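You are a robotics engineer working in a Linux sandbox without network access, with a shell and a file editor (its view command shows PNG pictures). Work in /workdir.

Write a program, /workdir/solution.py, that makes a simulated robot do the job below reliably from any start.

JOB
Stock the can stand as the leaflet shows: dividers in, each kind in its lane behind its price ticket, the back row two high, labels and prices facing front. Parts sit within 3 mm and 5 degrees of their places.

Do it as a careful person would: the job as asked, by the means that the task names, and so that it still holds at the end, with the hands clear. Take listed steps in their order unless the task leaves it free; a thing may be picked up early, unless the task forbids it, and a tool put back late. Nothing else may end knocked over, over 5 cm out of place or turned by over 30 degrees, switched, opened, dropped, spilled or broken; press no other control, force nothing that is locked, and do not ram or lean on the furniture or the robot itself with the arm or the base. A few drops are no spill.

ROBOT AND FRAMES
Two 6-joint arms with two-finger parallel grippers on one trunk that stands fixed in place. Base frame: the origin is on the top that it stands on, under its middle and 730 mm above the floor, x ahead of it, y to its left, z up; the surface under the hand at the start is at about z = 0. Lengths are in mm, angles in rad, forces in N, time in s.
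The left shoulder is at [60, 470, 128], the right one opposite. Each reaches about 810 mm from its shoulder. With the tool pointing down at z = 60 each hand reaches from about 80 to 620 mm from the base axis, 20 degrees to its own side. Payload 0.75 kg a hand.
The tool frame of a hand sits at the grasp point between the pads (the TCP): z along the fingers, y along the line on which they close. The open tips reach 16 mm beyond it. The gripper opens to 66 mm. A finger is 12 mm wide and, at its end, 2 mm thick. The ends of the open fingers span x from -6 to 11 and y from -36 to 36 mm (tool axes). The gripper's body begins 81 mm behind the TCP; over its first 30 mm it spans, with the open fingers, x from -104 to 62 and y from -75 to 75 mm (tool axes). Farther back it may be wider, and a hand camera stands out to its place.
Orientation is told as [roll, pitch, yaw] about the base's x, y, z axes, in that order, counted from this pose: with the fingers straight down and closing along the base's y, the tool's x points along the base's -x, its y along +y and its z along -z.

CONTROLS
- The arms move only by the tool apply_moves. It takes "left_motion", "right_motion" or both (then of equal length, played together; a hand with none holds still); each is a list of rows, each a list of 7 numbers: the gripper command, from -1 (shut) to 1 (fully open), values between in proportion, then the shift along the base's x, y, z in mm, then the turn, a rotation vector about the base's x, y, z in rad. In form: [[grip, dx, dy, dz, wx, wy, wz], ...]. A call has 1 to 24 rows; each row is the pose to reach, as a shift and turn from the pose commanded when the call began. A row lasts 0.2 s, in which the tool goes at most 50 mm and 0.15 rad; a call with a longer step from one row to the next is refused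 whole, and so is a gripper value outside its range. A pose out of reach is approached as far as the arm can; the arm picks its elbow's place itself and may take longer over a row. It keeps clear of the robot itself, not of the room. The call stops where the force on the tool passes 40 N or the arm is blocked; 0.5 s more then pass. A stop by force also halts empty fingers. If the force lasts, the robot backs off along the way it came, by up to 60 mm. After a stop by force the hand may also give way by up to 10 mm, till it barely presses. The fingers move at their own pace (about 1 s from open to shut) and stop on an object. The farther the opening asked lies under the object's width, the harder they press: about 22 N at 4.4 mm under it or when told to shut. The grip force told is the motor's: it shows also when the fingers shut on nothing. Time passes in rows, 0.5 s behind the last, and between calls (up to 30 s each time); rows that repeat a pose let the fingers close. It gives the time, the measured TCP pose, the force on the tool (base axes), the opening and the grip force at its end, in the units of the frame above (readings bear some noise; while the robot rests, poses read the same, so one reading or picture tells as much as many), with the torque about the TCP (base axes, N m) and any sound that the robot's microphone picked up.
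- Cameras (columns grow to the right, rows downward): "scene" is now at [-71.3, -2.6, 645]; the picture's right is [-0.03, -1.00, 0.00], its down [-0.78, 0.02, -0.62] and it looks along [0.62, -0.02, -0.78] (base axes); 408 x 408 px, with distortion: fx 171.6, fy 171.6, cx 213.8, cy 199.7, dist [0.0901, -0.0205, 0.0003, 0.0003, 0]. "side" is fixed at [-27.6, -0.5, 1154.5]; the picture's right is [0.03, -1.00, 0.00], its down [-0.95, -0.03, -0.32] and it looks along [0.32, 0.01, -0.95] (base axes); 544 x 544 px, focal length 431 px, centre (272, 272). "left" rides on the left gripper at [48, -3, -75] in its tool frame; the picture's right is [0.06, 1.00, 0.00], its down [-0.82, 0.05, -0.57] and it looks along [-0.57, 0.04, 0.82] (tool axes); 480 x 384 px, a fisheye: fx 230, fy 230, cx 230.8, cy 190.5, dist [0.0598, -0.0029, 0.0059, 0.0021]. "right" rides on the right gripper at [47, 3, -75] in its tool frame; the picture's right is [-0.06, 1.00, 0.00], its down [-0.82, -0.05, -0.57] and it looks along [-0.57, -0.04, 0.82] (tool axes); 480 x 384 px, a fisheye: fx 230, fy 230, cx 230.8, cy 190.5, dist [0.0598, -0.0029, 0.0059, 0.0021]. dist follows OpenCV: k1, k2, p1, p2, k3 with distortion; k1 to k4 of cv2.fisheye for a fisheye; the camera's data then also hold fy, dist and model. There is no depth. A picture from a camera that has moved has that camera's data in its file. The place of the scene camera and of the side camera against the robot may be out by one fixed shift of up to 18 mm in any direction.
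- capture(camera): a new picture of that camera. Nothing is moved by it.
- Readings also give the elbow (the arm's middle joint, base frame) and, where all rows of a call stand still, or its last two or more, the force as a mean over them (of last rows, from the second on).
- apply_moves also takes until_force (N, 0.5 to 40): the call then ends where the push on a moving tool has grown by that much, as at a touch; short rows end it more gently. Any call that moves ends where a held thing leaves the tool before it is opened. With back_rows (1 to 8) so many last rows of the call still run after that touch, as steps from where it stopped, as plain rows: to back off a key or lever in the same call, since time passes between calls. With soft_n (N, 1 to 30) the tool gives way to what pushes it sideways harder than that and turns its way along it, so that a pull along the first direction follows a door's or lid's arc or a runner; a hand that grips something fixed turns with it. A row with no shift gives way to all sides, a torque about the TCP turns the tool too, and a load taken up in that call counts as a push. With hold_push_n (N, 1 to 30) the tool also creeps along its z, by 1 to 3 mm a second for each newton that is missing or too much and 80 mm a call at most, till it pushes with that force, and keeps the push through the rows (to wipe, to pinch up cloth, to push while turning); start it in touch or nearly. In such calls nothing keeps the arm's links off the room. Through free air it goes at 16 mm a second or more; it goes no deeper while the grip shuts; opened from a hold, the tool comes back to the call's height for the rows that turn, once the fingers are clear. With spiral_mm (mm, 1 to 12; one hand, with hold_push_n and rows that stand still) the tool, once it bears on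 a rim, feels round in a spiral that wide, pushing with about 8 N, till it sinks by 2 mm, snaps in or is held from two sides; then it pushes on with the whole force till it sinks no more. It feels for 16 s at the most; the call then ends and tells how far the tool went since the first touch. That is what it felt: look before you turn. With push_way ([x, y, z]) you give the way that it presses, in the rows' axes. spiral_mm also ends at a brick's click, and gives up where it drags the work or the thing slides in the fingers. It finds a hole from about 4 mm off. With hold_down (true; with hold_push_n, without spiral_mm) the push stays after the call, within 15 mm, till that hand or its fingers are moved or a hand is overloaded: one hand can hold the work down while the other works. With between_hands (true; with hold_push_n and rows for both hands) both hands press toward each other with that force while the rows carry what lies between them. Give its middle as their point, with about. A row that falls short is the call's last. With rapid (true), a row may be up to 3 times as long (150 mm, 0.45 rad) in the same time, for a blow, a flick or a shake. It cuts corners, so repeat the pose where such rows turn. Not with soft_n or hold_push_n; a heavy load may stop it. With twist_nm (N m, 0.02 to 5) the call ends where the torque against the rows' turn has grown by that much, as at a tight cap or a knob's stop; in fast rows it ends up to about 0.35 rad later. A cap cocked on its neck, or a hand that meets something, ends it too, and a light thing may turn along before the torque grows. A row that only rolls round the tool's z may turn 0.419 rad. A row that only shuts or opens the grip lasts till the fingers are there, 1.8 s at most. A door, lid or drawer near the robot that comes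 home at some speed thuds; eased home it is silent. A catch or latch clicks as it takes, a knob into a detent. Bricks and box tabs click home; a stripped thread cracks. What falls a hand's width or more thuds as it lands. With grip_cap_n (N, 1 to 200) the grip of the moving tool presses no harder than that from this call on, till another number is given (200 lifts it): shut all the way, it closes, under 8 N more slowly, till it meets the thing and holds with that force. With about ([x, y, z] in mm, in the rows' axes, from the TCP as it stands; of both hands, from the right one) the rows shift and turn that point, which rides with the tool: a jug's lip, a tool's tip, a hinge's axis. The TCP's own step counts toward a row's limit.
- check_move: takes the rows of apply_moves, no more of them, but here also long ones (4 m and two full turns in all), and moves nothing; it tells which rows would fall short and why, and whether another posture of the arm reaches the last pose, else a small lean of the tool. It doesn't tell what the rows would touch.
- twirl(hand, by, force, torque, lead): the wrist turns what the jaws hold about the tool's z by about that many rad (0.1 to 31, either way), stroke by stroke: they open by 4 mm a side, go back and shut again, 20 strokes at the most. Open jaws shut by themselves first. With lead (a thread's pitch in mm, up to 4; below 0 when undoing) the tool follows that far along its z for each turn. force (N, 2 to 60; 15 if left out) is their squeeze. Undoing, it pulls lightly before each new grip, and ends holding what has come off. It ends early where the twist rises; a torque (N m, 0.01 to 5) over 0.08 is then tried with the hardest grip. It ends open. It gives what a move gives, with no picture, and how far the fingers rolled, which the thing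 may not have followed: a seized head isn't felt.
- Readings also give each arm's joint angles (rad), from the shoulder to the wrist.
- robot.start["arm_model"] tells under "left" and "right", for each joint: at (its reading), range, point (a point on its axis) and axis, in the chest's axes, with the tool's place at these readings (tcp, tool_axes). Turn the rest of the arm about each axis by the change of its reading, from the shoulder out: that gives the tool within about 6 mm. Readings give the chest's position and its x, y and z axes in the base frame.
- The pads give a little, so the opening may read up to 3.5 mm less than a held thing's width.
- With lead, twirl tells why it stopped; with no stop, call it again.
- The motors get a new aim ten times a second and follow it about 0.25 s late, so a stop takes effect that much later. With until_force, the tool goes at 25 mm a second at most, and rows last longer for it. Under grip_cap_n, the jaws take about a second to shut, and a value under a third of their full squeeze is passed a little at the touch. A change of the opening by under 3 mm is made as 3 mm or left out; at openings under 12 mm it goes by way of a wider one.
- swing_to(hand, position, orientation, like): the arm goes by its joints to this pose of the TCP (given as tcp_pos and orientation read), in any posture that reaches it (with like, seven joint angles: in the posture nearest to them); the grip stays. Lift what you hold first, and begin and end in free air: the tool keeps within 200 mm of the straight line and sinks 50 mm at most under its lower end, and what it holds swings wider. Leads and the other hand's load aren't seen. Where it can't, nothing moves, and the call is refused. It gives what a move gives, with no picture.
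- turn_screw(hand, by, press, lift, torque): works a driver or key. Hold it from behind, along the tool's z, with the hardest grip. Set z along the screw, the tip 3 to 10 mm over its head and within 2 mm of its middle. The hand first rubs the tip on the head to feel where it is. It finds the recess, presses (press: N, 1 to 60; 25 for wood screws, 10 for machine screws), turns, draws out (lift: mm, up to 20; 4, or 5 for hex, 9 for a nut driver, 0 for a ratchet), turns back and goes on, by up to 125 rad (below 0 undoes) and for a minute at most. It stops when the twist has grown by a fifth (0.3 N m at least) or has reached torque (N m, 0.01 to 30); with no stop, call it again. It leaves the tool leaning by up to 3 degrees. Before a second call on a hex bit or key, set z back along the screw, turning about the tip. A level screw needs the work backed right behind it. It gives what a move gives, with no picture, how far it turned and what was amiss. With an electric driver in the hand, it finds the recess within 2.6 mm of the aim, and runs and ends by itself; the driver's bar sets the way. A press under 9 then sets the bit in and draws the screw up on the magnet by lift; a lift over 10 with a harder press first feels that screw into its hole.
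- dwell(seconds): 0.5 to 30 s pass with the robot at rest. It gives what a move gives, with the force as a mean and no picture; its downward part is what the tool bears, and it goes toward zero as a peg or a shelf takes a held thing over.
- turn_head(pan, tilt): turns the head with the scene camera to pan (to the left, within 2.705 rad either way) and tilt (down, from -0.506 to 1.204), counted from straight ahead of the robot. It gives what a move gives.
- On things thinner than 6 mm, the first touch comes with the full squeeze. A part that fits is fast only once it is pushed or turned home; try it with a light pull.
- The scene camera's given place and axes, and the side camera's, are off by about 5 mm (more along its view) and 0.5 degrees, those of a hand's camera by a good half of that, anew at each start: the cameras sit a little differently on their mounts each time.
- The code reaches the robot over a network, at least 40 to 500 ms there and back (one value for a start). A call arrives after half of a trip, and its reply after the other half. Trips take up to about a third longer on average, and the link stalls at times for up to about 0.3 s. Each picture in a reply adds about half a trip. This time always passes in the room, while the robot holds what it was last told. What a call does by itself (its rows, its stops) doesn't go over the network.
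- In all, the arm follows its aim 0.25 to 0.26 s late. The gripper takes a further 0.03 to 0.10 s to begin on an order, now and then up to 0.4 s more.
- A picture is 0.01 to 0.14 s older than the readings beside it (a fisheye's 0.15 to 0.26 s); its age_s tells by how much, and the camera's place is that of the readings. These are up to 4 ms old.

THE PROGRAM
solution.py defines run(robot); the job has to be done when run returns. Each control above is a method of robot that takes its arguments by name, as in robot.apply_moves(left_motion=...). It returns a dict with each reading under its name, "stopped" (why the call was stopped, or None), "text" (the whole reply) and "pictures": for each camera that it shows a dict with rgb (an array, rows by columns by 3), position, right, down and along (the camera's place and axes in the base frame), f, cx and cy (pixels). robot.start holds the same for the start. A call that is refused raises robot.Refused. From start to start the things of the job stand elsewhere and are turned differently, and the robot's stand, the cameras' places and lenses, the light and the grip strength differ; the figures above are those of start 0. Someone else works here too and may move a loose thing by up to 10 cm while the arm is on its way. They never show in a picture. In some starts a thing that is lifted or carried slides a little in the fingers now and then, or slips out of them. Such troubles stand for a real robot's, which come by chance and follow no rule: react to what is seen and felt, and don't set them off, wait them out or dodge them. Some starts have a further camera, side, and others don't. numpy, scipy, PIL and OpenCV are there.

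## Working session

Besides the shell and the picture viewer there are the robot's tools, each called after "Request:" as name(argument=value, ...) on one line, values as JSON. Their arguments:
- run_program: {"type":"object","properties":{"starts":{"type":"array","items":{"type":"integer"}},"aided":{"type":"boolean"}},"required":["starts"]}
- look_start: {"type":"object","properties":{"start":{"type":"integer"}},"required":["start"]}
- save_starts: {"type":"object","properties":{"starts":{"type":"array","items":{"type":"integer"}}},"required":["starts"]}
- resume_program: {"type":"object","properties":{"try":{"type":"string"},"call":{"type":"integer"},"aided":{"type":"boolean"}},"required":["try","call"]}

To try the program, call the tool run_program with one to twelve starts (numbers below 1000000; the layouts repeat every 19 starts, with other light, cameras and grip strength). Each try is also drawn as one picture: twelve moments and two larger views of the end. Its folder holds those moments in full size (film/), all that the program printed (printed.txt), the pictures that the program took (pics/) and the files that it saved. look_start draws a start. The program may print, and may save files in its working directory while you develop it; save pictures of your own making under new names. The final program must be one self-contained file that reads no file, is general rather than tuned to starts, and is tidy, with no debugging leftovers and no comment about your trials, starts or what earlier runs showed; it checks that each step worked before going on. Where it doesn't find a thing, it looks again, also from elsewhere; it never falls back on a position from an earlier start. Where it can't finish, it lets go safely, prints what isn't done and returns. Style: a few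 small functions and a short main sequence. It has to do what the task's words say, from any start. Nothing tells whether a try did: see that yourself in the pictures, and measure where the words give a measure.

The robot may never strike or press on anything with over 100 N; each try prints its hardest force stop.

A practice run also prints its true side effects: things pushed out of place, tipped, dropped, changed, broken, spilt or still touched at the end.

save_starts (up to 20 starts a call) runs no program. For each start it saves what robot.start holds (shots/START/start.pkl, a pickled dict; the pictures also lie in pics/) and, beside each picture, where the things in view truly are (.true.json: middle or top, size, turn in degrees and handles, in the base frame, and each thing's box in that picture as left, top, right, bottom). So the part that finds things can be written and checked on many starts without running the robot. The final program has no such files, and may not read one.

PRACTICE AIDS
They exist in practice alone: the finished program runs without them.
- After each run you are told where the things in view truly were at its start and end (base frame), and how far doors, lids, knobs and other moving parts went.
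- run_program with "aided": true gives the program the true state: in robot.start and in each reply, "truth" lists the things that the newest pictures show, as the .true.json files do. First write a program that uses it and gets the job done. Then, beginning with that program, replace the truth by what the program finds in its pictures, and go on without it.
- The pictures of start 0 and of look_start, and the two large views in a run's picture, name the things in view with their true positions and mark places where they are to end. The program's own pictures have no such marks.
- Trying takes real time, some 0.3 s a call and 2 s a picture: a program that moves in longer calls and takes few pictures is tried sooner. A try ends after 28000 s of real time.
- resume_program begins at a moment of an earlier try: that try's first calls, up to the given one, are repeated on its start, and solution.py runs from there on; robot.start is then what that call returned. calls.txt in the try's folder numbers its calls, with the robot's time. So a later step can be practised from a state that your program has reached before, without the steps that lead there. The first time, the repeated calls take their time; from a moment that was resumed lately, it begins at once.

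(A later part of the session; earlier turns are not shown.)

```bash
cd /workdir && cat build.sh && wc -l src/*.py && cat src/10_geometry.py src/20_shapes.py src/30_vision.py
```

```text
#!/bin/bash
# build.sh [dev main files]: no argument = final program
cd /workdir; cat src/*.py > core.py
if [ $# = 0 ]; then cp core.py solution.py; else cat core.py dev/tail.py "$@" > solution.py; fi
python3 -c "import ast;ast.parse(open('/workdir/solution.py').read())" && python3 -c "import core"
  125 src/10_geometry.py
  221 src/20_shapes.py
  163 src/30_vision.py
  172 src/35_finding.py
   40 src/36_inks.py
   62 src/37_labels.py
  214 src/40_arm.py
  113 src/50_scene.py
  212 src/60_planning.py
  300 src/70_skills.py
  143 src/80_job.py
 1765 total
"""Stocks the can stand: dividers, price tickets, back row, front row, top row.

All places are given in the stand's frame: the origin is on the table under the middle of the
stand's front, x points to its back, y to the robot's left, z up. A part's frame has its origin
in the middle of its foot and lies parallel to the stand's when the part is in its place.
"""
import collections
import functools
import itertools

import cv2
import numpy as np
from scipy.linalg import block_diag
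from scipy.spatial import ConvexHull
from scipy.spatial.transform import Rotation

DEG = np.pi / 180


# ---------------------------------------------------------------- poses

def pose(shift=(0, 0, 0), turn=(0, 0, 0)):
    """A 4 x 4 pose from a shift and a rotation vector."""
    T = np.eye(4)
    T[:3, :3] = cv2.Rodrigues(np.array(turn, float))[0]
    T[:3, 3] = shift
    return T


def flat(x, y, z=0.0, yaw=0.0):
    return pose((x, y, z), (0, 0, yaw))


def frame(origin, axes):
    """The pose with this origin and these (rounded) axes."""
    u, _, v = np.linalg.svd(np.array(axes, float).T)
    T = pose(origin)
    T[:3, :3] = u @ v
    return T


def inv(T):
    back = np.eye(4)
    back[:3, :3] = T[:3, :3].T
    back[:3, 3] = -T[:3, :3].T @ T[:3, 3]
    return back


def carry(T, points):
    return np.asarray(points, float) @ T[:3, :3].T + T[:3, 3]


def six(T):
    """A pose as shift and rotation vector."""
    return np.concatenate([T[:3, 3], Rotation.from_matrix(T[:3, :3]).as_rotvec()])


def gap(A, B):
    """The shift and turn that lead from pose A to pose B, in the outer frame's axes."""
    return np.concatenate([B[:3, 3] - A[:3, 3], six(B @ inv(A))[3:]])


def moved(T, step):
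    """Pose T shifted, and turned about its own origin, in the outer frame's axes."""
    step = np.concatenate([step, np.zeros(6 - len(step))])
    return pose(T[:3, 3] + step[:3], step[3:]) @ pose(-T[:3, 3]) @ T


def yaw_of(T):
    return np.arctan2(T[1, 0] - T[0, 1], T[0, 0] + T[1, 1])


def wrap(angle):
    return (angle + np.pi) % (2 * np.pi) - np.pi


def doubt(shift, turn, about=np.eye(4)):
    """Covariance of a pose from deviations (mm, degrees) along the axes of the frame 'about'."""
    R = about[:3, :3]
    lever = np.block([[R, np.cross(about[:3, 3], R.T).T], [np.zeros((3, 3)), R]])
    sigma = np.concatenate([np.broadcast_to(shift, 3), np.broadcast_to(turn, 3) * DEG])
    return lever @ np.diag(sigma ** 2) @ lever.T


DOWN = np.diag([-1.0, 1.0, -1.0, 1.0])


def hand_pose(point, heading, tilt):
    """Fingertips at a point, pointing down and tilted toward the heading; they close across it."""
    return flat(*point, heading) @ pose(turn=(0, -tilt, 0)) @ DOWN


def heading_of(tips):
    return np.arctan2(tips[1, 1], tips[0, 1]) - np.pi / 2


def lean_of(T):
    """The angle between a pose's z axis and the vertical."""
    return np.arccos(min(1.0, abs(T[2, 2])))


def toppled(T):
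    return T[2, 2] < 0.985


def apart(A, B):
    """The distance between two poses, seen from above."""
    return np.linalg.norm(A[:2, 3] - B[:2, 3])


def raised(T, height):
    return moved(T, (0, 0, height))


def drawn_up(tips, height):
    """The hand raised in the plane of its fingers, so that they pass the sides of what is between them."""
    way = (0, 0, 1) - tips[2, 1] * tips[:3, 1]
    return moved(tips, way / way[2] * height)


def between(A, B, pace):
    """Poses on the straight way from A to B, about 'pace' mm apart."""
    step = gap(A, B)
    count = int(max(np.linalg.norm(step[:3]) / pace, np.linalg.norm(step[3:]) / 0.12)) + 1
    return [moved(A, step * (i + 1) / count) for i in range(count)]

# ---------------------------------------------------------------- shapes of the things

PITCH, LIP_BACK, RAIL_FRONT, RAIL_BACK, WALL_FRONT, WALL_BACK = 68.2, 20.3, 82.4, 100.3, 162.6, 174.9
LIP_TOP, FRONT_FLOOR, RAIL_TOP, BACK_FLOOR, WALL_TOP = 27.1, 17.4, 60.6, 52.9, 100.1
INNER, OUTER, TICKET_SLOT = 132.7, 142.0, 10.2
CAN_RADIUS, CAN_HEIGHT, CAN_FOOT, TICKET_HEIGHT = 26.5, 88.0, 4.0, 40.0
LABEL_RADIUS, LABEL_LOW, LABEL_HIGH = 26.1, 4.1, 83.6
TURNS = np.arange(-180, 180) * DEG
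DIVIDER_SIDE = [(-70, 0), (70, 0), (70, 90), (24.5, 90), (-70, 40)]


class Shape:
    """Convex solids, and sample points on the edges that a camera sees of them."""

    def __init__(self, name=""):
        self.name, self.solids, self.lifted, self.plain, self.vivid = name, [], self, False, False
        self.samples, self.shell, self.core = np.zeros((0, 3, 3)), np.zeros((0, 3)), np.zeros((0, 3))

    def solid(self, corners, step=9.0):
        hull = ConvexHull(np.array(corners, float))
        self.solids.append(np.unique(hull.equations.round(6), axis=0))
        for i, j in {tuple(sorted(pair)) for face in hull.simplices for pair in itertools.combinations(face, 2)}:
            a, b = hull.points[[i, j]]
            self.shell = np.concatenate([self.shell, np.linspace(a, b, int(np.linalg.norm(b - a) / step) + 2)])
        self.shell = self.shell[np.unique((self.shell / 3).round(), axis=0, return_index=True)[1]]
        self.middle = (self.shell.min(0) + self.shell.max(0)) / 2
        self.radius = np.linalg.norm(self.shell - self.middle, axis=1).max()

    def prism(self, side, y0, y1):
        self.solid([(x, y, z) for x, z in side for y in (y0, y1)])

    def box(self, x0, x1, y0, y1, top):
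        self.prism([(x0, 0), (x1, 0), (x1, top), (x0, top)], y0, y1)

    def line(self, *corners, dark=(0, 0, 0), step=4.0, weight=1):
        """Adds edges; 'dark' points to their darker side where that is known."""
        for a, b in itertools.pairwise(np.array(corners, float)):
            length = np.linalg.norm(b - a)
            shares = np.linspace(0, 1, max(1, int(length / step)) + 2)[1:-1]
            rows = [(a + share * (b - a), (b - a) / length * step * weight, dark) for share in shares]
            self.samples = np.concatenate([self.samples, rows])

    def edges(self, eye):
        """The samples (point, step along the edge, darker side) in view; a plain shape shows only its outline."""
        points = self.samples[:, 0]
        return self.samples[~self.hides(eye, points + self.plain * (points - eye), -0.1 if self.plain else -0.3)]

    def skin(self, eye):
        """Points at which the shape shows its colour."""
        return self.core

    def distance(self, points):
        """About how far the points lie outside the shape; negative within it."""
        return np.min([(planes[:, :3] @ points.T + planes[:, 3:]).max(0) for planes in self.solids], 0)

    def hides(self, eye, points, grow):
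        """Which points lie behind or within the shape, grown by some mm, as seen from the eye."""
        hit, rays, to_middle = np.zeros(len(points), bool), points - eye, self.middle - eye
        share = np.clip(rays @ to_middle / (rays ** 2).sum(1), 0, 1)
        near = ((share[:, None] * rays - to_middle) ** 2).sum(1) < (self.radius + 3) ** 2
        for planes in self.solids if near.any() else []:
            rate = planes[:, :3] @ rays[near].T
            rate[np.abs(rate) < 1e-9] = 1e-9
            reach = (grow - planes[:, 3] - planes[:, :3] @ eye)[:, None] / rate
            enter = np.where(rate < 0, reach, 0).max(0, initial=0)
            hit[near] |= enter < np.where(rate > 0, reach, 1).min(0, initial=1)
        return hit


class CanShape(Shape):
    """A can: its outline depends on where it is seen from, and its label's ends are told by their vivid side."""

    def __init__(self):
        super().__init__("can")
        self.solid(np.concatenate([self.ring(TURNS[::24], z, CAN_RADIUS)[:, 0] for z in (0, CAN_HEIGHT)]), 30.0)
        self.heart, self.girth, self.vivid = (0, 0, 55), 27.0, True

    @staticmethod
    def ring(angles, z, radius=LABEL_RADIUS, label=0):
        c, s, z, o = np.broadcast_arrays(np.cos(angles), np.sin(angles), z, 0.0)
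        return np.array([radius * c, radius * s, z, -2 * s, 2 * c, o, o, o, o + label]).T.reshape(-1, 3, 3)

    def skin(self, eye):
        half = np.arccos(min(1.0, 1.5 * CAN_RADIUS / np.hypot(eye[0], eye[1])))
        turns = np.arctan2(eye[1], eye[0]) + np.arange(-half, half, 0.15)
        return np.concatenate([self.ring(turns, z)[:, 0] for z in (40, 59, 63, 79)])

    def edges(self, eye):
        facing = np.arctan2(eye[1], eye[0])
        half = np.arccos(min(1.0, CAN_RADIUS / np.hypot(eye[0], eye[1])))
        turns = np.linspace(-np.pi, np.pi, 80, endpoint=False)
        front = np.abs(turns) < half - 0.15
        parts = [self.ring(facing + turns[front], z, label=side) for z, side in ((LABEL_LOW, 1), (LABEL_HIGH, -1))]
        rim = np.abs(turns) > half if eye[2] > CAN_HEIGHT else front
        parts.append(self.ring(facing + turns[rim], CAN_HEIGHT - 0.5, CAN_RADIUS))
        parts.append(self.ring(facing + turns[(np.abs(turns) > half) & (eye[2] < 0)], 0.5, CAN_RADIUS - 1))
        for side in (-half, half) if half > 0.3 else ():
            parts.append(self.ring(facing + side, np.arange(7, 80, 3.0)))
            parts[-1][:, 1] = (0, 0, 3)
        return np.concatenate(parts)


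def stand_shape():
    shape = Shape()
    shape.box(0, LIP_BACK, -INNER, INNER, LIP_TOP)
    shape.box(WALL_FRONT, WALL_BACK, -INNER, INNER, WALL_TOP)
    for x, z in (0, 0), (0, LIP_TOP), (LIP_BACK, LIP_TOP), (WALL_FRONT, WALL_TOP), (WALL_BACK, WALL_TOP):
        shape.line((x, -INNER, z), (x, INNER, z))
    front = [(LIP_BACK, FRONT_FLOOR), (RAIL_FRONT, FRONT_FLOOR), (RAIL_FRONT, RAIL_TOP), (RAIL_BACK, RAIL_TOP)]
    back = [(RAIL_BACK, BACK_FLOOR), (WALL_FRONT, BACK_FLOOR)]
    for lane in range(4):
        middle = (1.5 - lane) * PITCH
        right, left = middle - PITCH / 2 + 3.35, middle + PITCH / 2 - 3.35
        for (x0, top), (x1, _) in front[:2], front[2:], back:
            shape.box(x0, x1, right, left, top)
        for x, z in front[1:] + back[1:]:
            shape.line((x, right, z), (x, left, z))
        for y, slot in (right, -int(lane < 3)), (left, int(lane > 0)):
            for steps in front, back:
                shape.line(*[(x, y, z) for x, z in steps], dark=(0, slot, 0))
        for side in -1, 1:
            x, y = TICKET_SLOT + 1.8 * side, middle + 25.9 * side
            shape.line((x, middle - 25.9, LIP_TOP), (x, middle + 25.9, LIP_TOP), dark=(-side, 0, 0))
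            shape.line((TICKET_SLOT - 2, y, LIP_TOP), (TICKET_SLOT + 2, y, LIP_TOP), dark=(0, -side, 0))
    wall = [(0.3, 0), (WALL_BACK, 0), (WALL_BACK, WALL_TOP), (129.5, WALL_TOP), (0.3, 45.6)]
    inside = [(WALL_FRONT, BACK_FLOOR), (WALL_FRONT, WALL_TOP)] + wall[3:] + [(0.3, LIP_TOP)]
    for side in -1, 1:
        shape.prism(wall, side * INNER, side * OUTER)
        shape.line(*[(x, side * OUTER, z) for x, z in wall + wall[:1]])
        shape.line(*[(x, side * INNER, z) for x, z in inside])
    return shape


def divider_shape():
    shape = Shape("divider")
    shape.prism(DIVIDER_SIDE, -3, 3)
    shape.core = np.array([(x, 0, z) for x in range(-60, 61, 12) for z in range(30, min(86, 71 + x // 2), 10)], float)
    shape.heart, shape.girth = (0, 0, 60), 4.0
    for y in -3, 3:
        shape.line(*[(x, y, z) for x, z in [(45, 0)] + DIVIDER_SIDE[1:] + [(-70, 0), (-45, 0)]], step=2.5)
    for x, z in DIVIDER_SIDE[0], DIVIDER_SIDE[2]:
        shape.line((x, -2, z), (x, 2, z), step=1.0, weight=4)
    return shape


def ticket_shape(hidden=13):
    """A ticket whose foot is hidden in a slot; 'lifted' is the same without that."""
    shape = Shape("ticket")
    shape.box(-1.5, 1.5, -25, 25, TICKET_HEIGHT)
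    shape.core = np.array([(0, y, z) for y in range(-22, 23, 4) for z in range(18, 39, 5)], float)
    shape.heart, shape.girth = (0, 0, 30), 6.0
    for x in -1.5, 1.5:
        shape.line((x, -25, hidden), (x, -25, TICKET_HEIGHT), (x, 25, TICKET_HEIGHT), (x, 25, hidden), step=2.0)
    for y, z in itertools.product((-25, 25), [TICKET_HEIGHT] if hidden else [0, TICKET_HEIGHT]):
        shape.line((-1, y, z), (1, y, z), step=0.6, weight=5 if hidden else 12)
    if hidden:
        shape.lifted, shape.plain = ticket_shape(0), True
    return shape


@functools.cache
def finger_shape(opening):
    """Both fingers in the fingertips' frame: z along them, y as they close, x toward the camera."""
    shape = Shape()
    wedge = [(x, y, 0) for x in (-4.8, 4.8) for y in (0, 2.3)]
    wedge += [(x, y, z) for x, z, outer in ((15.5, -53, 25), (9, -69, 30), (-30, -69, 30)) for y in (6.7, outer)]
    root = [(15, -53), (23, -59), (25, -67), (21, -77), (17, -100), (-31, -100), (-31, -69)]
    for side in -1, 1:
        put = np.diag([1.0, side, 1.0, 1.0]) @ pose((0, opening / 2, 0))
        shape.solid(carry(put, wedge))
        shape.solid(carry(put, [(x, y, z) for x, z in root for y in (6.5, 33)]))
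        shape.line(*carry(put, [(-30, 6.9, -68.7), (-4.8, -0.1, 0), (4.8, -0.1, 0)]), step=1.5)
        shape.line(*carry(put, [(4.8, 2.3, 0), (12.9, 19.25, -39.75)]), step=1.5)
    shape.edges = lambda eye: shape.samples
    return shape


def body_shape():
    """The gripper's body and its camera, in the fingertips' frame."""
    shape = Shape()
    for xs, ys, zs in ((-107, 59), (-75, 75), (-96, -130)), ((30, 60), (-24, 24), (-83, -130)):
        shape.solid(list(itertools.product(xs, ys, zs)), 25.0)
    return shape


def hand_points(opening):
    return np.concatenate([finger_shape(opening).shell, BODY.shell])


def bounds_shape():
    """Room that the hands keep out of: the leaflets behind the work and the neighbouring job on its left."""
    shape = Shape()
    for foot, y0, y1 in (198, -200, 200), (222, 270, 800):
        shape.solid([(foot + x, y, z) for x, z in ((0, 0), (210, 420), (210, 0)) for y in (y0, y1)], 500.0)
    shape.solid([(x, y, z) for x in (-80, 180) for y, z in ((540, 0), (540, 145), (620, 215), (800, 215), (800, 0))], 500.0)
    return shape


def holder_shape(length, width, height, wall=None):
    """A rack or, with walls of that thickness, a tray."""
    shape, x, y = Shape(), length / 2, width / 2
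    shape.box(-x, x, -y, y, wall or height)
    for side in (-1, 1) if wall else ():
        shape.box(side * (x - wall), side * x, -y, y, height)
        shape.box(-x, x, side * (y - wall), side * y, height)
    return shape


def leaning(slope):
    """The pose of a can on its side whose middle is over the origin and whose lower end is on the table."""
    height = CAN_HEIGHT / 2 * abs(np.sin(slope)) + CAN_RADIUS * np.cos(slope)
    return pose((0, 0, height), (0, 90 * DEG - slope, 0)) @ pose((0, 0, -CAN_HEIGHT / 2))


ON_ITS_SIDE = leaning(0.0)
END_OVER_END = pose((0, 0, CAN_HEIGHT), (np.pi, 0, 0))
BODY, BOUNDS = body_shape(), bounds_shape()
TRAY, DIVIDER_RACK, TICKET_RACK = holder_shape(244, 160, 35, 3.5), holder_shape(82, 92, 24), holder_shape(156, 63, 20)
STAND, DIVIDER, TICKET, CAN = stand_shape(), divider_shape(), ticket_shape(), CanShape()


# ---------------------------------------------------------------- fitting shapes to pictures

class View:
    """A picture, its lens, its camera's pose, and the things known to stand in the way."""

    def __init__(self, picture, white=1.0):
        self.rgb = picture["rgb"]
        self.pose = frame(picture["position"], [picture["right"], picture["down"], picture["along"]])
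        self.fisheye = picture.get("model") == "fisheye"
        self.dist = np.concatenate([picture.get("dist", []), np.zeros(4)])
        self.focal = np.array([picture["f"], picture.get("fy", picture["f"])])
        self.centre = np.array([picture["cx"], picture["cy"]]) - 0.5
        smooth = cv2.GaussianBlur(np.float32(self.rgb / white), (0, 0), 0.7)
        self.hsv = cv2.split(cv2.cvtColor(smooth / 255, cv2.COLOR_RGB2HSV))
        log = np.log(smooth + 40)
        red, green, blue = log.transpose(2, 0, 1)
        self.tones = np.dstack([log.mean(2), 0.7 * (red - green), 0.7 * (blue - (red + green) / 2)])
        self.in_hand, self.around, self.edge_maps = [], [], {}

    def pixels(self, T, points):
        """Where points of the frame T show."""
        local = (inv(self.pose) @ T).astype(np.float32)
        x, y, z = local[:3, :3] @ np.float32(points).reshape(-1, 3).T + local[:3, 3:]
        off, k = np.sqrt(x * x + y * y) + 1e-6, self.dist.tolist()
        t = np.arctan2(off, z) if self.fisheye else np.minimum(off / np.maximum(z, 1e-3), 1.9)
        tt = t * t
        bent = t / off * (1 + tt * (k[0] + tt * (k[1] + self.fisheye * tt * (k[2] + tt * k[3]))))
        return (np.stack([x * bent, y * bent], -1) * self.focal + self.centre).reshape(*np.shape(points)[:-1], 2)

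    def inside(self, uv):
        framed = np.all((uv > 4) & (uv < np.array(self.rgb.shape[1::-1]) - 5), -1)
        return framed & (np.linalg.norm(uv - self.centre, axis=-1) < (250 if self.fisheye else 999))

    def eye(self, T):
        return (inv(T) @ self.pose)[:3, 3]

    def shows(self, T, points, but=None):
        """Which points of the frame T are in the picture and not hidden by anything known."""
        seen = self.inside(self.pixels(T, points))
        blocks = self.around + [(key, shape, self.pose @ P, grow) for key, shape, P, grow in self.in_hand]
        for key, shape, P, grow in blocks:
            if key is not but:
                seen[seen] = ~shape.hides(self.eye(P), carry(inv(P) @ T, points[seen]), grow)
        return seen

    def edge_map(self, blur):
        """Strength of the edges across each of eight directions, less its local level."""
        if blur not in self.edge_maps:
            gx, gy = (cv2.Sobel(self.tones, cv2.CV_32F, i, 1 - i, scale=1 / 8) for i in (1, 0))
            maps = []
            for c, s in [(float(np.cos(a)), float(np.sin(a))) for a in np.arange(8) * np.pi / 8]:
                across, along = ((gx * c + gy * s) ** 2).sum(2), ((gy * c - gx * s) ** 2).sum(2)
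                strength = np.maximum(across - 2 * along, 0) / (across + 0.03 ** 2)
                maps.append(cv2.GaussianBlur(strength, (0, 0), blur) - cv2.GaussianBlur(strength, (0, 0), 3 * blur + 1))
            self.edge_maps[blur] = np.array(maps)
        return self.edge_maps[blur]


def sample(image, uv):
    uv = uv.astype(np.float32)
    return cv2.remap(image, uv[..., 0], uv[..., 1], cv2.INTER_LINEAR, borderMode=cv2.BORDER_REPLICATE)


def outline(view, shape, T, but):
    """The shape's visible edge samples: points, pixels, unit normals, darker side, weight."""
    samples = shape.edges(view.eye(T))
    points, along, dark = samples[view.shows(T, samples[:, 0], but)].transpose(1, 0, 2)
    uv = view.pixels(T, points)
    tangent = (view.pixels(T, points + 0.1 * along) - uv) * 10
    length = np.linalg.norm(tangent, axis=1) + 1e-9
    normal = tangent[:, ::-1] * (-1, 1) / length[:, None]
    darker = np.sign(((view.pixels(T, points + dark) - uv) * normal).sum(1).round(3))
    return points, uv, normal, darker, np.minimum(length / 4, 1)


def edge_peaks(view, uv, normal, darker, reach, vivid):
    """Offsets, strengths and darker sides of the picture's edges along each normal."""
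    steps = np.arange(-reach - 2, reach + 3.0)
    line = uv[:, None] + steps[:, None] * normal[:, None]
    profile = sum(sample(view.tones, line + k * normal[:, None, ::-1] * (1, -1)) for k in (-1.5, 0, 1.5)) / 3
    slope = (profile[:, 2:] - profile[:, :-2]) / 2
    depth = np.hypot(profile[..., 1], profile[..., 2]) if vivid else -profile[..., 0]
    signed = np.maximum(darker[:, None] * (depth[:, 2:] - depth[:, :-2]) / 2, 0)
    rise = np.where(darker[:, None] == 0, np.linalg.norm(slope, axis=2), signed)
    a, b, c = rise[:, :-2], rise[:, 1:-1], rise[:, 2:]
    peak = (b > a) & (b >= c)
    offset = steps[2:-2] + peak * 0.5 * (a - c) / np.minimum(a - 2 * b + c, -1e-9)
    return offset, peak * b ** 2 / (b ** 2 + 0.03 ** 2), -np.tanh(slope[:, 1:-1, 0] / 0.15)


class Fit:
    """A shape's pose in a picture, the share of its outline found there, and how firmly that fixes it."""

    def __init__(self, T, support=0.0, amount=0.0, firmness=np.zeros((6, 6))):
        self.pose, self.support, self.amount, self.firmness = T, support, amount, firmness


def refine(view, shape, start, prior, spread, but, reaches):
    """Draws the shape's outline onto the nearest edges of the picture, weighed against the prior pose.

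    Bright things look a little larger than they are; that glow is fitted as a seventh unknown.
    """
    T, pull = start, block_diag(np.linalg.inv(spread), 1 / 0.4 ** 2)
    for reach in reaches:
        points, uv, normal, darker, weight = outline(view, shape, T, but)
        if len(points) < 8:
            return Fit(start)
        offset, strength, glow = edge_peaks(view, uv, normal, darker, reach, shape.vivid)
        flow = np.stack([((view.pixels(T @ pose(e[:3], e[3:]), points) - uv) * normal).sum(1) / e.sum()
                         for e in np.diag([0.2] * 3 + [0.002] * 3)], 1)
        away, step = np.append(six(inv(prior) @ T), -0.15), np.append(np.zeros(6), 0.15)
        for width in np.geomspace(reach / 2, max(reach / 6, 0.6), 6):
            match = strength * np.exp(-0.5 * ((offset - glow * step[6] - (flow @ step[:6])[:, None]) / width) ** 2)
            found = match.sum(1) + 1e-9
            trust = weight * found / (found + 0.15) / (2 * width) ** 2
            rows = np.column_stack([flow, (match * glow).sum(1) / found])
            normals = rows.T @ (rows * trust[:, None])
            step = np.linalg.solve(normals + pull, rows.T @ (trust * (match * offset).sum(1) / found) - pull @ away)
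        T = T @ pose(step[:3], step[3:6])
    firmness = normals[:6, :6] - np.outer(normals[6, :6], normals[6, :6]) / (normals + pull)[6, 6]
    return Fit(T, np.minimum(found, 1) @ weight / weight.sum(), weight.sum(), firmness)


def edge_scores(view, shape, T, steps, but, blur):
    """How well the shape's outline meets edges after each of many small steps (shift, turn) from T."""
    points, _, normal, _, weight = outline(view, shape, T, but)
    if weight.sum() < 4:
        return np.zeros(len(steps))
    some = np.searchsorted(np.cumsum(weight), np.linspace(0.01, 0.99, min(90, len(points))) * weight.sum())
    way = np.round(np.arctan2(normal[some, 1], normal[some, 0]) * 8 / np.pi).astype(int) % 8
    turns = Rotation.from_rotvec(steps[:, 3:]).as_matrix()
    uv = view.pixels(T, points[some] @ turns.transpose(0, 2, 1) + steps[:, None, :3])
    u, v = np.clip(uv.round().astype(int), 0, np.array(view.rgb.shape[1::-1]) - 1).transpose(2, 0, 1)
    return view.edge_map(blur)[way, v, u].mean(1)


def locate(view, shape, prior, spread, but=None, draws=0):
    """The best fit of a shape near a prior pose; with draws, that many poses of the spread are tried first."""
    starts = [prior]
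    if draws:
        steps = np.random.default_rng(0).multivariate_normal(np.zeros(6), spread, draws)
        best = np.argsort(-edge_scores(view, shape, prior, steps, but, 2.0 if view.fisheye else 1.0))[:6]
        starts += [prior @ pose(step[:3], step[3:]) for step in steps[best]]
    reaches = (8, 4, 3) if view.fisheye else (3, 2)
    fits = [refine(view, shape, start, prior, spread, but, reaches) for start in starts]
    return max(fits, key=lambda fit: fit.support - 0.002 * oddness(prior, fit.pose, spread))


def relocate(view, shape, prior, spread, wide, but, good=0.55):
    """Fits a shape near its prior pose; where that is not good, also much farther from it."""
    fit = locate(view, shape, prior, spread, but, draws=600)
    if fit.support < good:
        far = locate(view, shape, prior, wide, but, draws=6000)
        if far.support > max(0.42, fit.support + 0.1):
            return far
    return fit


def oddness(prior, T, spread):
    away = six(inv(prior) @ T)
    return away @ np.linalg.solve(spread, away)
```

```bash
cd /workdir && cat src/35_finding.py src/36_inks.py src/37_labels.py
```

```text
# ---------------------------------------------------------------- finding the parts

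HUES = {"red": (-14, 15, 0.38), "yellow": (38, 60, 0.5), "green": (60, 145, 0.28), "blue": (203, 248, 0.25)}
ACROSS_CELL = np.arange(-9, 10, 3)
HOLDERS = (TRAY, CAN, 1, (166, 83)), (TRAY, CAN, -1, (166, 83)), (DIVIDER_RACK, DIVIDER, 0, (56, 0)), (TICKET_RACK, TICKET, 0, (120, 0))

ASKEW = doubt(4.0, (4.5, 4.5, 0.05), pose(CAN.middle))
AXES = [flat(0, 0, 0, yaw) @ pose(turn=(0, tilt, 0)) for tilt in np.arange(0, 91, 15) * DEG
        for yaw in np.linspace(0, 2 * np.pi, 1 + int(23 * np.sin(tilt)), endpoint=False)]


def tinted(view, colour):
    """Which pixels of the picture have this colour."""
    hue, saturation, value = view.hsv
    if colour == "white":
        return (saturation < 0.2) & (value > 0.2)
    low, high, least = HUES[colour]
    return ((hue - low) % 360 < high - low) & (saturation > least) & (value > 0.07)


def tint_counts(view, shape, colour, T, but=None):
    """At how many of its visible points a thing at T shows this colour, and how many are visible."""
    points = shape.skin(view.eye(T))
    u, v = view.pixels(T, points[view.shows(T, points, but)]).round().astype(int).T
    return np.array([tinted(view, colour)[v, u].sum(), len(u)])


def tint_share(views, shape, colour, T, but=None):
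    hits, count = sum(tint_counts(view, shape, colour, T, but) for view in views)
    return hits / (count + 5)


def readings(views, maps, points):
    """What a map of each picture holds at each point; not a number where the picture does not show the point."""
    values = []
    for view, image in zip(views, maps):
        u, v = np.clip(view.pixels(np.eye(4), points).round().astype(int), 0, np.array(image.shape[::-1]) - 1).T
        seen = np.linalg.norm(points - view.pose[:3, 3], axis=1) < 480
        seen[seen] = view.shows(np.eye(4), points[seen])
        values.append(np.where(seen, image[v, u], np.nan))
    return np.array(values)


def best_met(views, shape, spots, rests, steps):
    """Each resting pose at each spot, after the step that best brings its outline onto edges; the best first."""
    found = []
    for spot in spots:
        near = clearest(views, shape, spot @ rests[0], 3)
        for T in spot @ rests:
            scores = np.mean([edge_scores(view, shape, T, steps, None, 2.0) for view in near], 0)
            found.append((scores.max(), T @ pose(*steps[scores.argmax()].reshape(2, 3))))
    return [T for score, T in sorted(found, key=lambda one: -one[0]) if score > 0.015]


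def standing_poses(views, shape, colour):
    """Poses, best first, at which a part may stand in a tray or a rack or on the table."""
    foot, yaws, turns = (4, [0], [0]) if shape is CAN else (7, range(-45, 46, 15), range(-6, 7, 3))
    hearts = np.mgrid[-260:380:6, -640:560:6, foot:foot + 1].reshape(3, -1).T + shape.heart
    hearts = hearts[BOUNDS.distance(hearts) > 15]
    misses = readings(views, [cv2.distanceTransform(np.uint8(~tinted(view, colour)), cv2.DIST_L2, 3) for view in views], hearts)
    misses = misses * [np.linalg.norm(hearts - view.pose[:3, 3], axis=1) / view.focal[0] for view in views]
    yes, no = (misses < shape.girth).sum(0), (misses >= shape.girth).sum(0)
    cells = np.unique((hearts[(yes >= 2) & (3 * no <= yes), :2] / 20).round(), axis=0) * 20
    steps = np.array([(x, y, 0, 0, 0, turn * DEG) for x in ACROSS_CELL for y in ACROSS_CELL for turn in turns])
    return best_met(views, shape, [flat(*cell) for cell in cells], [flat(0, 0, foot, yaw * DEG) for yaw in yaws], steps)


def coloured_spots(views, colour):
    """Points with room for a can around which the pictures show most of this colour; less will do in a deep pocket."""
    points = np.mgrid[-260:380:10, -640:560:10, 27:200:10].reshape(3, -1).T
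    for _, shape, T, _ in views[0].around + [(None, BOUNDS, np.eye(4), 0)]:
        points = points[shape.distance(carry(inv(T), points)) > 20]
    votes = readings(views, [cv2.GaussianBlur(np.float32(tinted(view, colour)), (0, 0), 13) for view in views], points)
    agreed, spots = np.nansum(votes, 0) / (np.isfinite(votes).sum(0) + 1.5), []
    for _, _, place in layout()[-12:-4]:
        agreed[np.linalg.norm(points - carry(place, CAN.middle), axis=1) < 12] *= 3
    for _ in range(15):
        spots.append(points[agreed.argmax()])
        agreed *= np.interp(np.linalg.norm(points - spots[-1], axis=1), (20, 22, 70, 100), (0, 0.8, 0.8, 1))
    return spots


def fallen_poses(views, shape, colour):
    """Poses, best first, at which a can may have come to rest after a fall: at any height, and leaning any way."""
    if shape is not CAN:
        return []
    coarse = np.mgrid[-18:19:6, -18:19:6, -18:19:6, :1, :1, :1].reshape(6, -1).T
    fine = np.random.default_rng(0).multivariate_normal(np.zeros(6), ASKEW, 1000)
    poses = best_met(views, CAN, map(pose, coloured_spots(views, colour)), AXES @ pose(-CAN.middle), coarse)
    poses = [T for T in poses[:150] if tint_share(clearest(views, CAN, T, 3), CAN, colour, T) > 0.3]
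    for count in 50, 25:
        poses = best_met(views, CAN, spaced(poses, count, 5), [np.eye(4)], fine)
    return poses


def clearest(views, shape, T, count, but=None):
    """The pictures that show most of a thing at T, taken near it from the robot's side."""
    def poorness(view):
        return np.linalg.norm(view.pose[:2, 3] + (110, 0) - T[:2, 3]) - 250 * view.shows(T, shape.shell[::4], but).mean()
    return sorted(views, key=poorness)[:count]


def judge(views, shape, colour, T, but=None, loose=False):
    """Fits a thing near T in the pictures: its pose, and how well outline and colour bear it out."""
    upright = pose(turn=six(inv(T))[3:])
    spread = doubt((2.5, 2.5, 1.0), (0.5, 0.5, 0.1 if shape is CAN else 2.5), upright)
    if loose:
        spread = ASKEW
    fits = [locate(view, shape, T, spread, but, draws=200 * (shape is TICKET)) for view in views]
    firmness = sum(fit.firmness for fit in fits) + np.linalg.inv(spread)
    step = np.linalg.solve(firmness, sum(fit.firmness @ six(inv(T) @ fit.pose) for fit in fits))
    T = T @ pose(step[:3], step[3:])
    fits = [locate(view, shape, T, spread / 9, but) for view in views]
    support = sum(fit.support * fit.amount for fit in fits) / (sum(fit.amount for fit in fits) + 10)
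    return support * min(1.0, tint_share(views, shape, colour, T, but) / 0.45), T


class Part:
    def __init__(self, shape, colour, T):
        self.shape, self.colour, self.pose = shape, colour, T
        self.placed = self.missing = False

    def __str__(self):
        return f"{self.colour} {self.shape.name}"


def overlaps(views, shape, T, slack=0):
    """Whether a thing at T would lie within something that the pictures are known to show."""
    points = carry(T, shape.shell * 0.8 + 0.2 * np.array(shape.heart))
    return any(other.distance(carry(inv(P), points)).min() < (0 if other is STAND else 5) - slack for _, other, P, _ in views[0].around)


def find_parts(views, wanted, hints):
    """Up to so many parts of each shape and colour; the surest come first and hide what is behind them."""
    parts, wanted = [], dict(wanted)
    hints = [(*hint, False) for hint in hints]
    for least, search in (0.5, standing_poses), (0.5, fallen_poses), (0.42, None), (0.36, None):
        hints += [(shape, colour, T, search is fallen_poses) for (shape, colour), count in wanted.items() if count and search
                  for T in spaced(search(views, shape, colour), 8 + 5 * count, 9)]
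        hints = [hint for hint in hints if wanted[hint[:2]] and not overlaps(views, hint[0], hint[2], 9 * hint[3])]
        judged = [(*judge(clearest(views, shape, T, 4), shape, colour, T, None, loose), shape, colour, loose)
                  for shape, colour, T, loose in hints]
        for score, T, shape, colour, loose in sorted(judged, key=lambda one: -one[0]):
            if score > least and wanted[shape, colour] and not overlaps(views, shape, T, 5 * loose):
                parts.append(Part(shape, colour, T))
                parts[-1].score = score
                wanted[shape, colour] -= 1
                for view in views:
                    view.around = view.around + [(parts[-1], shape, T, 1.0)]
    return parts


def find_holders(parts):
    """The trays and racks, told by the parts that stand in them in rows of the right extent."""
    holders = []
    for holder, shape, side, extent in HOLDERS:
        spots = [part.pose[:2, 3] for part in parts if part.shape is shape and side * part.pose[1, 3] >= 0]
        middle, size, angle = cv2.minAreaRect(np.float32(spots).reshape(-1, 2))
        if np.abs(np.sort(size)[::-1] - extent).max() < 12:
            holders.append((holder, flat(*middle, 0, (angle + 90 * (size[1] > size[0])) * DEG)))
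    return holders


def spaced(poses, count, distance):
    """The first poses of a list that lie some distance from each other."""
    kept = []
    for T in poses:
        if len(kept) < count and all(np.linalg.norm(T[:3, 3] - U[:3, 3]) > distance for U in kept):
            kept.append(T)
    return kept


# ---------------------------------------------------------------- reading which way a can's label faces

# Each label once around the can in steps of 3 degrees, its front in the middle:
# the brightness of its three bands (brand, name, picture), then their paleness.
LABELS = {
    "red": (
        "222222222221112222222222222222222222222222224655445555556556565555555456745542222222222222222222222222222222222222222222",
        "222222222235555566777632222222222222222222354455455555555544553455555455454465322322222222233433333333333332222222211111",
        "222222222236666666666632222222222222222222322333333332222222233333333333333333222332233322234676544333333333233332211110",
        "222222222223333333333223322222222222222222224555455555445445455555455455544432222222222222222222222221111111122222222222",
        "222222222249999999999952221222222222222222355555555556656656654565565565455565422222222222223444444444444444444443333333",
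        "222222222248888999999842222222222222222222222223332222222333333222222223333222222222222222224799999999999999999887654444",
    ),
    "yellow": (
        "444443333333333333333333333333333333333333333223322222223232223322333322322233333333333333333333333333333333333333333444",
        "223343344444455555655543333333333333333333330222121221212321122132303220331133333333333333333333333222322233222223332222",
        "011233333344454444444433333333333333333333345655544555444445665544566544444444333333333333334664344324334454554554321110",
        "444333333322332222234444433333333333333333333444444444444444444444444444444433333333333333333333333333333333333333333344",
        "234578888888888888999973333333333333333333345545555555554455545544554455445543333333333333333333334334444333433333333322",
        "223566777777777777788753333333333333333333346765556776544456776555677644444543222222222222223678888888888888888876322222",
    ),
    "green": (
        "333333333333333333333333333333333333333333345677766666667666665666766566566643333333333332333333333333333333333333333333",
        "333333333333333347777654333333333333333334566556556655555665467767656766777776433333333333334443333333333333333333333333",
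        "333333333333333335555433233333222333333333333333333333344444344444444443333333333344444444445885444443333333333333333333",
        "333333333333333321111222233333333333333333345666666666666666666666766666566643333333333333334443333333333333333333333333",
        "333333333333333359999875433333333333333344666666666666666665577778767877777787433333333332345555555553333333333333333333",
        "333333333333333358888654443333333333333333444556543221111110111122223445665544333333333332335899988863333333333333333333",
    ),
    "blue": (
        "333333333333333333333333333333333333333333334585576466547556654656557566676853333333333333333333333333333333333333333333",
        "333443333333333467776643333333333333333333575575676655767657667557567667566676433333333333334444444444444444433333333333",
        "133333333333333344455543233333333333333344455555555555555444443333333333333443333333333333334555444443333332222232111001",
        "332223333333333333344444444444333333333333334575577566557556655656556566677753333333333333333333333333333333333333333333",
        "456783333333333599999864333333333333333333686686788866878768878668678778678787433333333333345555555555555555555444444444",
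        "733333333333333599998864322333333333333356777777777776666666666666765555555444444433333333446899999999999999999998877777",
    ),
}
BANDS = (68, 77), (46, 55), (22, 34)
BLANK_BAND = 60, 64
NEARBY = np.exp(-0.5 * (wrap(TURNS[:, None] - TURNS) / (20 * DEG)) ** 2)


def label_bands(view, T, but):
    """Brightness and paleness against the blank label, and their weights, by band and by degree around a can."""
    outward = -np.stack([np.cos(TURNS), np.sin(TURNS), 0 * TURNS], 1)
    levels, weights = [], []
    for low, high in BANDS + (BLANK_BAND,):
        points = outward * LABEL_RADIUS + np.linspace(low, high, 9)[:, None, None] * (0, 0, 1)
        sight = view.eye(T) - points[4]
        distance = np.linalg.norm(sight, axis=1)
        facing = np.maximum((sight * outward).sum(1) / distance - 0.2, 0)
        seen = view.shows(T, points[[0, -1]].reshape(-1, 3), but).reshape(2, -1).all(0)
        tones = sample(view.tones, view.pixels(T, points))
        levels.append([tones[..., 0].mean(0), np.hypot(tones[..., 1], tones[..., 2]).mean(0)])
        weights.append(seen * facing * (150 / distance) ** 2)
    bright, vivid = np.transpose(levels, (1, 0, 2))
    levels = np.vstack([bright[:-1] - bright[-1], 1 - vivid[:-1] / (vivid[-1] + 0.05)])
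    return levels, np.vstack(weights[:-1] * 2) * (weights[-1] > 0)


def label_match(views, part, T):
    """How well the pictures match the label of a can at T, for each turn about its axis."""
    ink = np.array([np.interp(TURNS, TURNS[::3], list(map(int, row)), period=2 * np.pi) for row in LABELS[part.colour]])
    turned = np.array([np.roll(ink, shift, 1) for shift in range(-180, 180)])
    both, seen, known = np.zeros(360), 0.25, 1e-6
    for view in views:
        level, weight = label_bands(view, T, part)
        if weight.any():
            level, model = (x - np.tensordot(x * weight, NEARBY, 1) / (weight @ NEARBY + 1e-9) for x in (level, turned))
            both, seen = both + (weight * level * model).sum((1, 2)), seen + (weight * (level ** 2 + 0.0004)).sum()
            known = known + (weight * (model ** 2 + 0.05)).sum((1, 2))
    return both / np.sqrt(seen * known)


def label_turn(views, part, T, expected=True):
    """By how much a can is turned beyond the pose T; it takes more to overrule a pose that is 'expected'."""
    match = label_match(views, part, T) + (0.2 * (np.abs(TURNS) < 10 * DEG) if expected else 0.07 * np.cos(TURNS))
    label_turn.match = match.max()
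    return TURNS[match.argmax()] if match.max() > 0.56 or not expected else 0.0


def right_way_up(views, part, T):
    """How strongly the pictures say that a can's top is the end that T takes for it, where its blank band is."""
    ring, busy = np.array([CAN.ring(TURNS, z)[:, 0] for z in (62, 64, 66)]), []
    for view in clearest(views, CAN, T, 5, part):
        sight = view.eye(T) - ring[1]
        seen = (sight * ring[1])[:, :2].sum(1) > 0.35 * LABEL_RADIUS * np.linalg.norm(sight, axis=1)
        seen &= view.shows(T, ring[1], part)
        tones = sample(view.tones, view.pixels(T, ring))
        busy += list(np.linalg.norm(tones - np.roll(tones, 20, 1), axis=2).mean(0)[seen & np.roll(seen, 20)])
    return 2 * label_match(views, part, T).max() - np.log(np.mean(busy + [0.1]))


def oriented(views, part):
    """A can's pose with its top end and its front where the label shows them; an upright can is seldom upside down."""
    T, flipped = part.pose, part.pose @ END_OVER_END
    if right_way_up(views, part, flipped) > right_way_up(views, part, T) + 0.35 * (not toppled(T)):
        return flipped
    return T @ flat(0, 0, 0, label_turn(views, part, T, expected=False))
```

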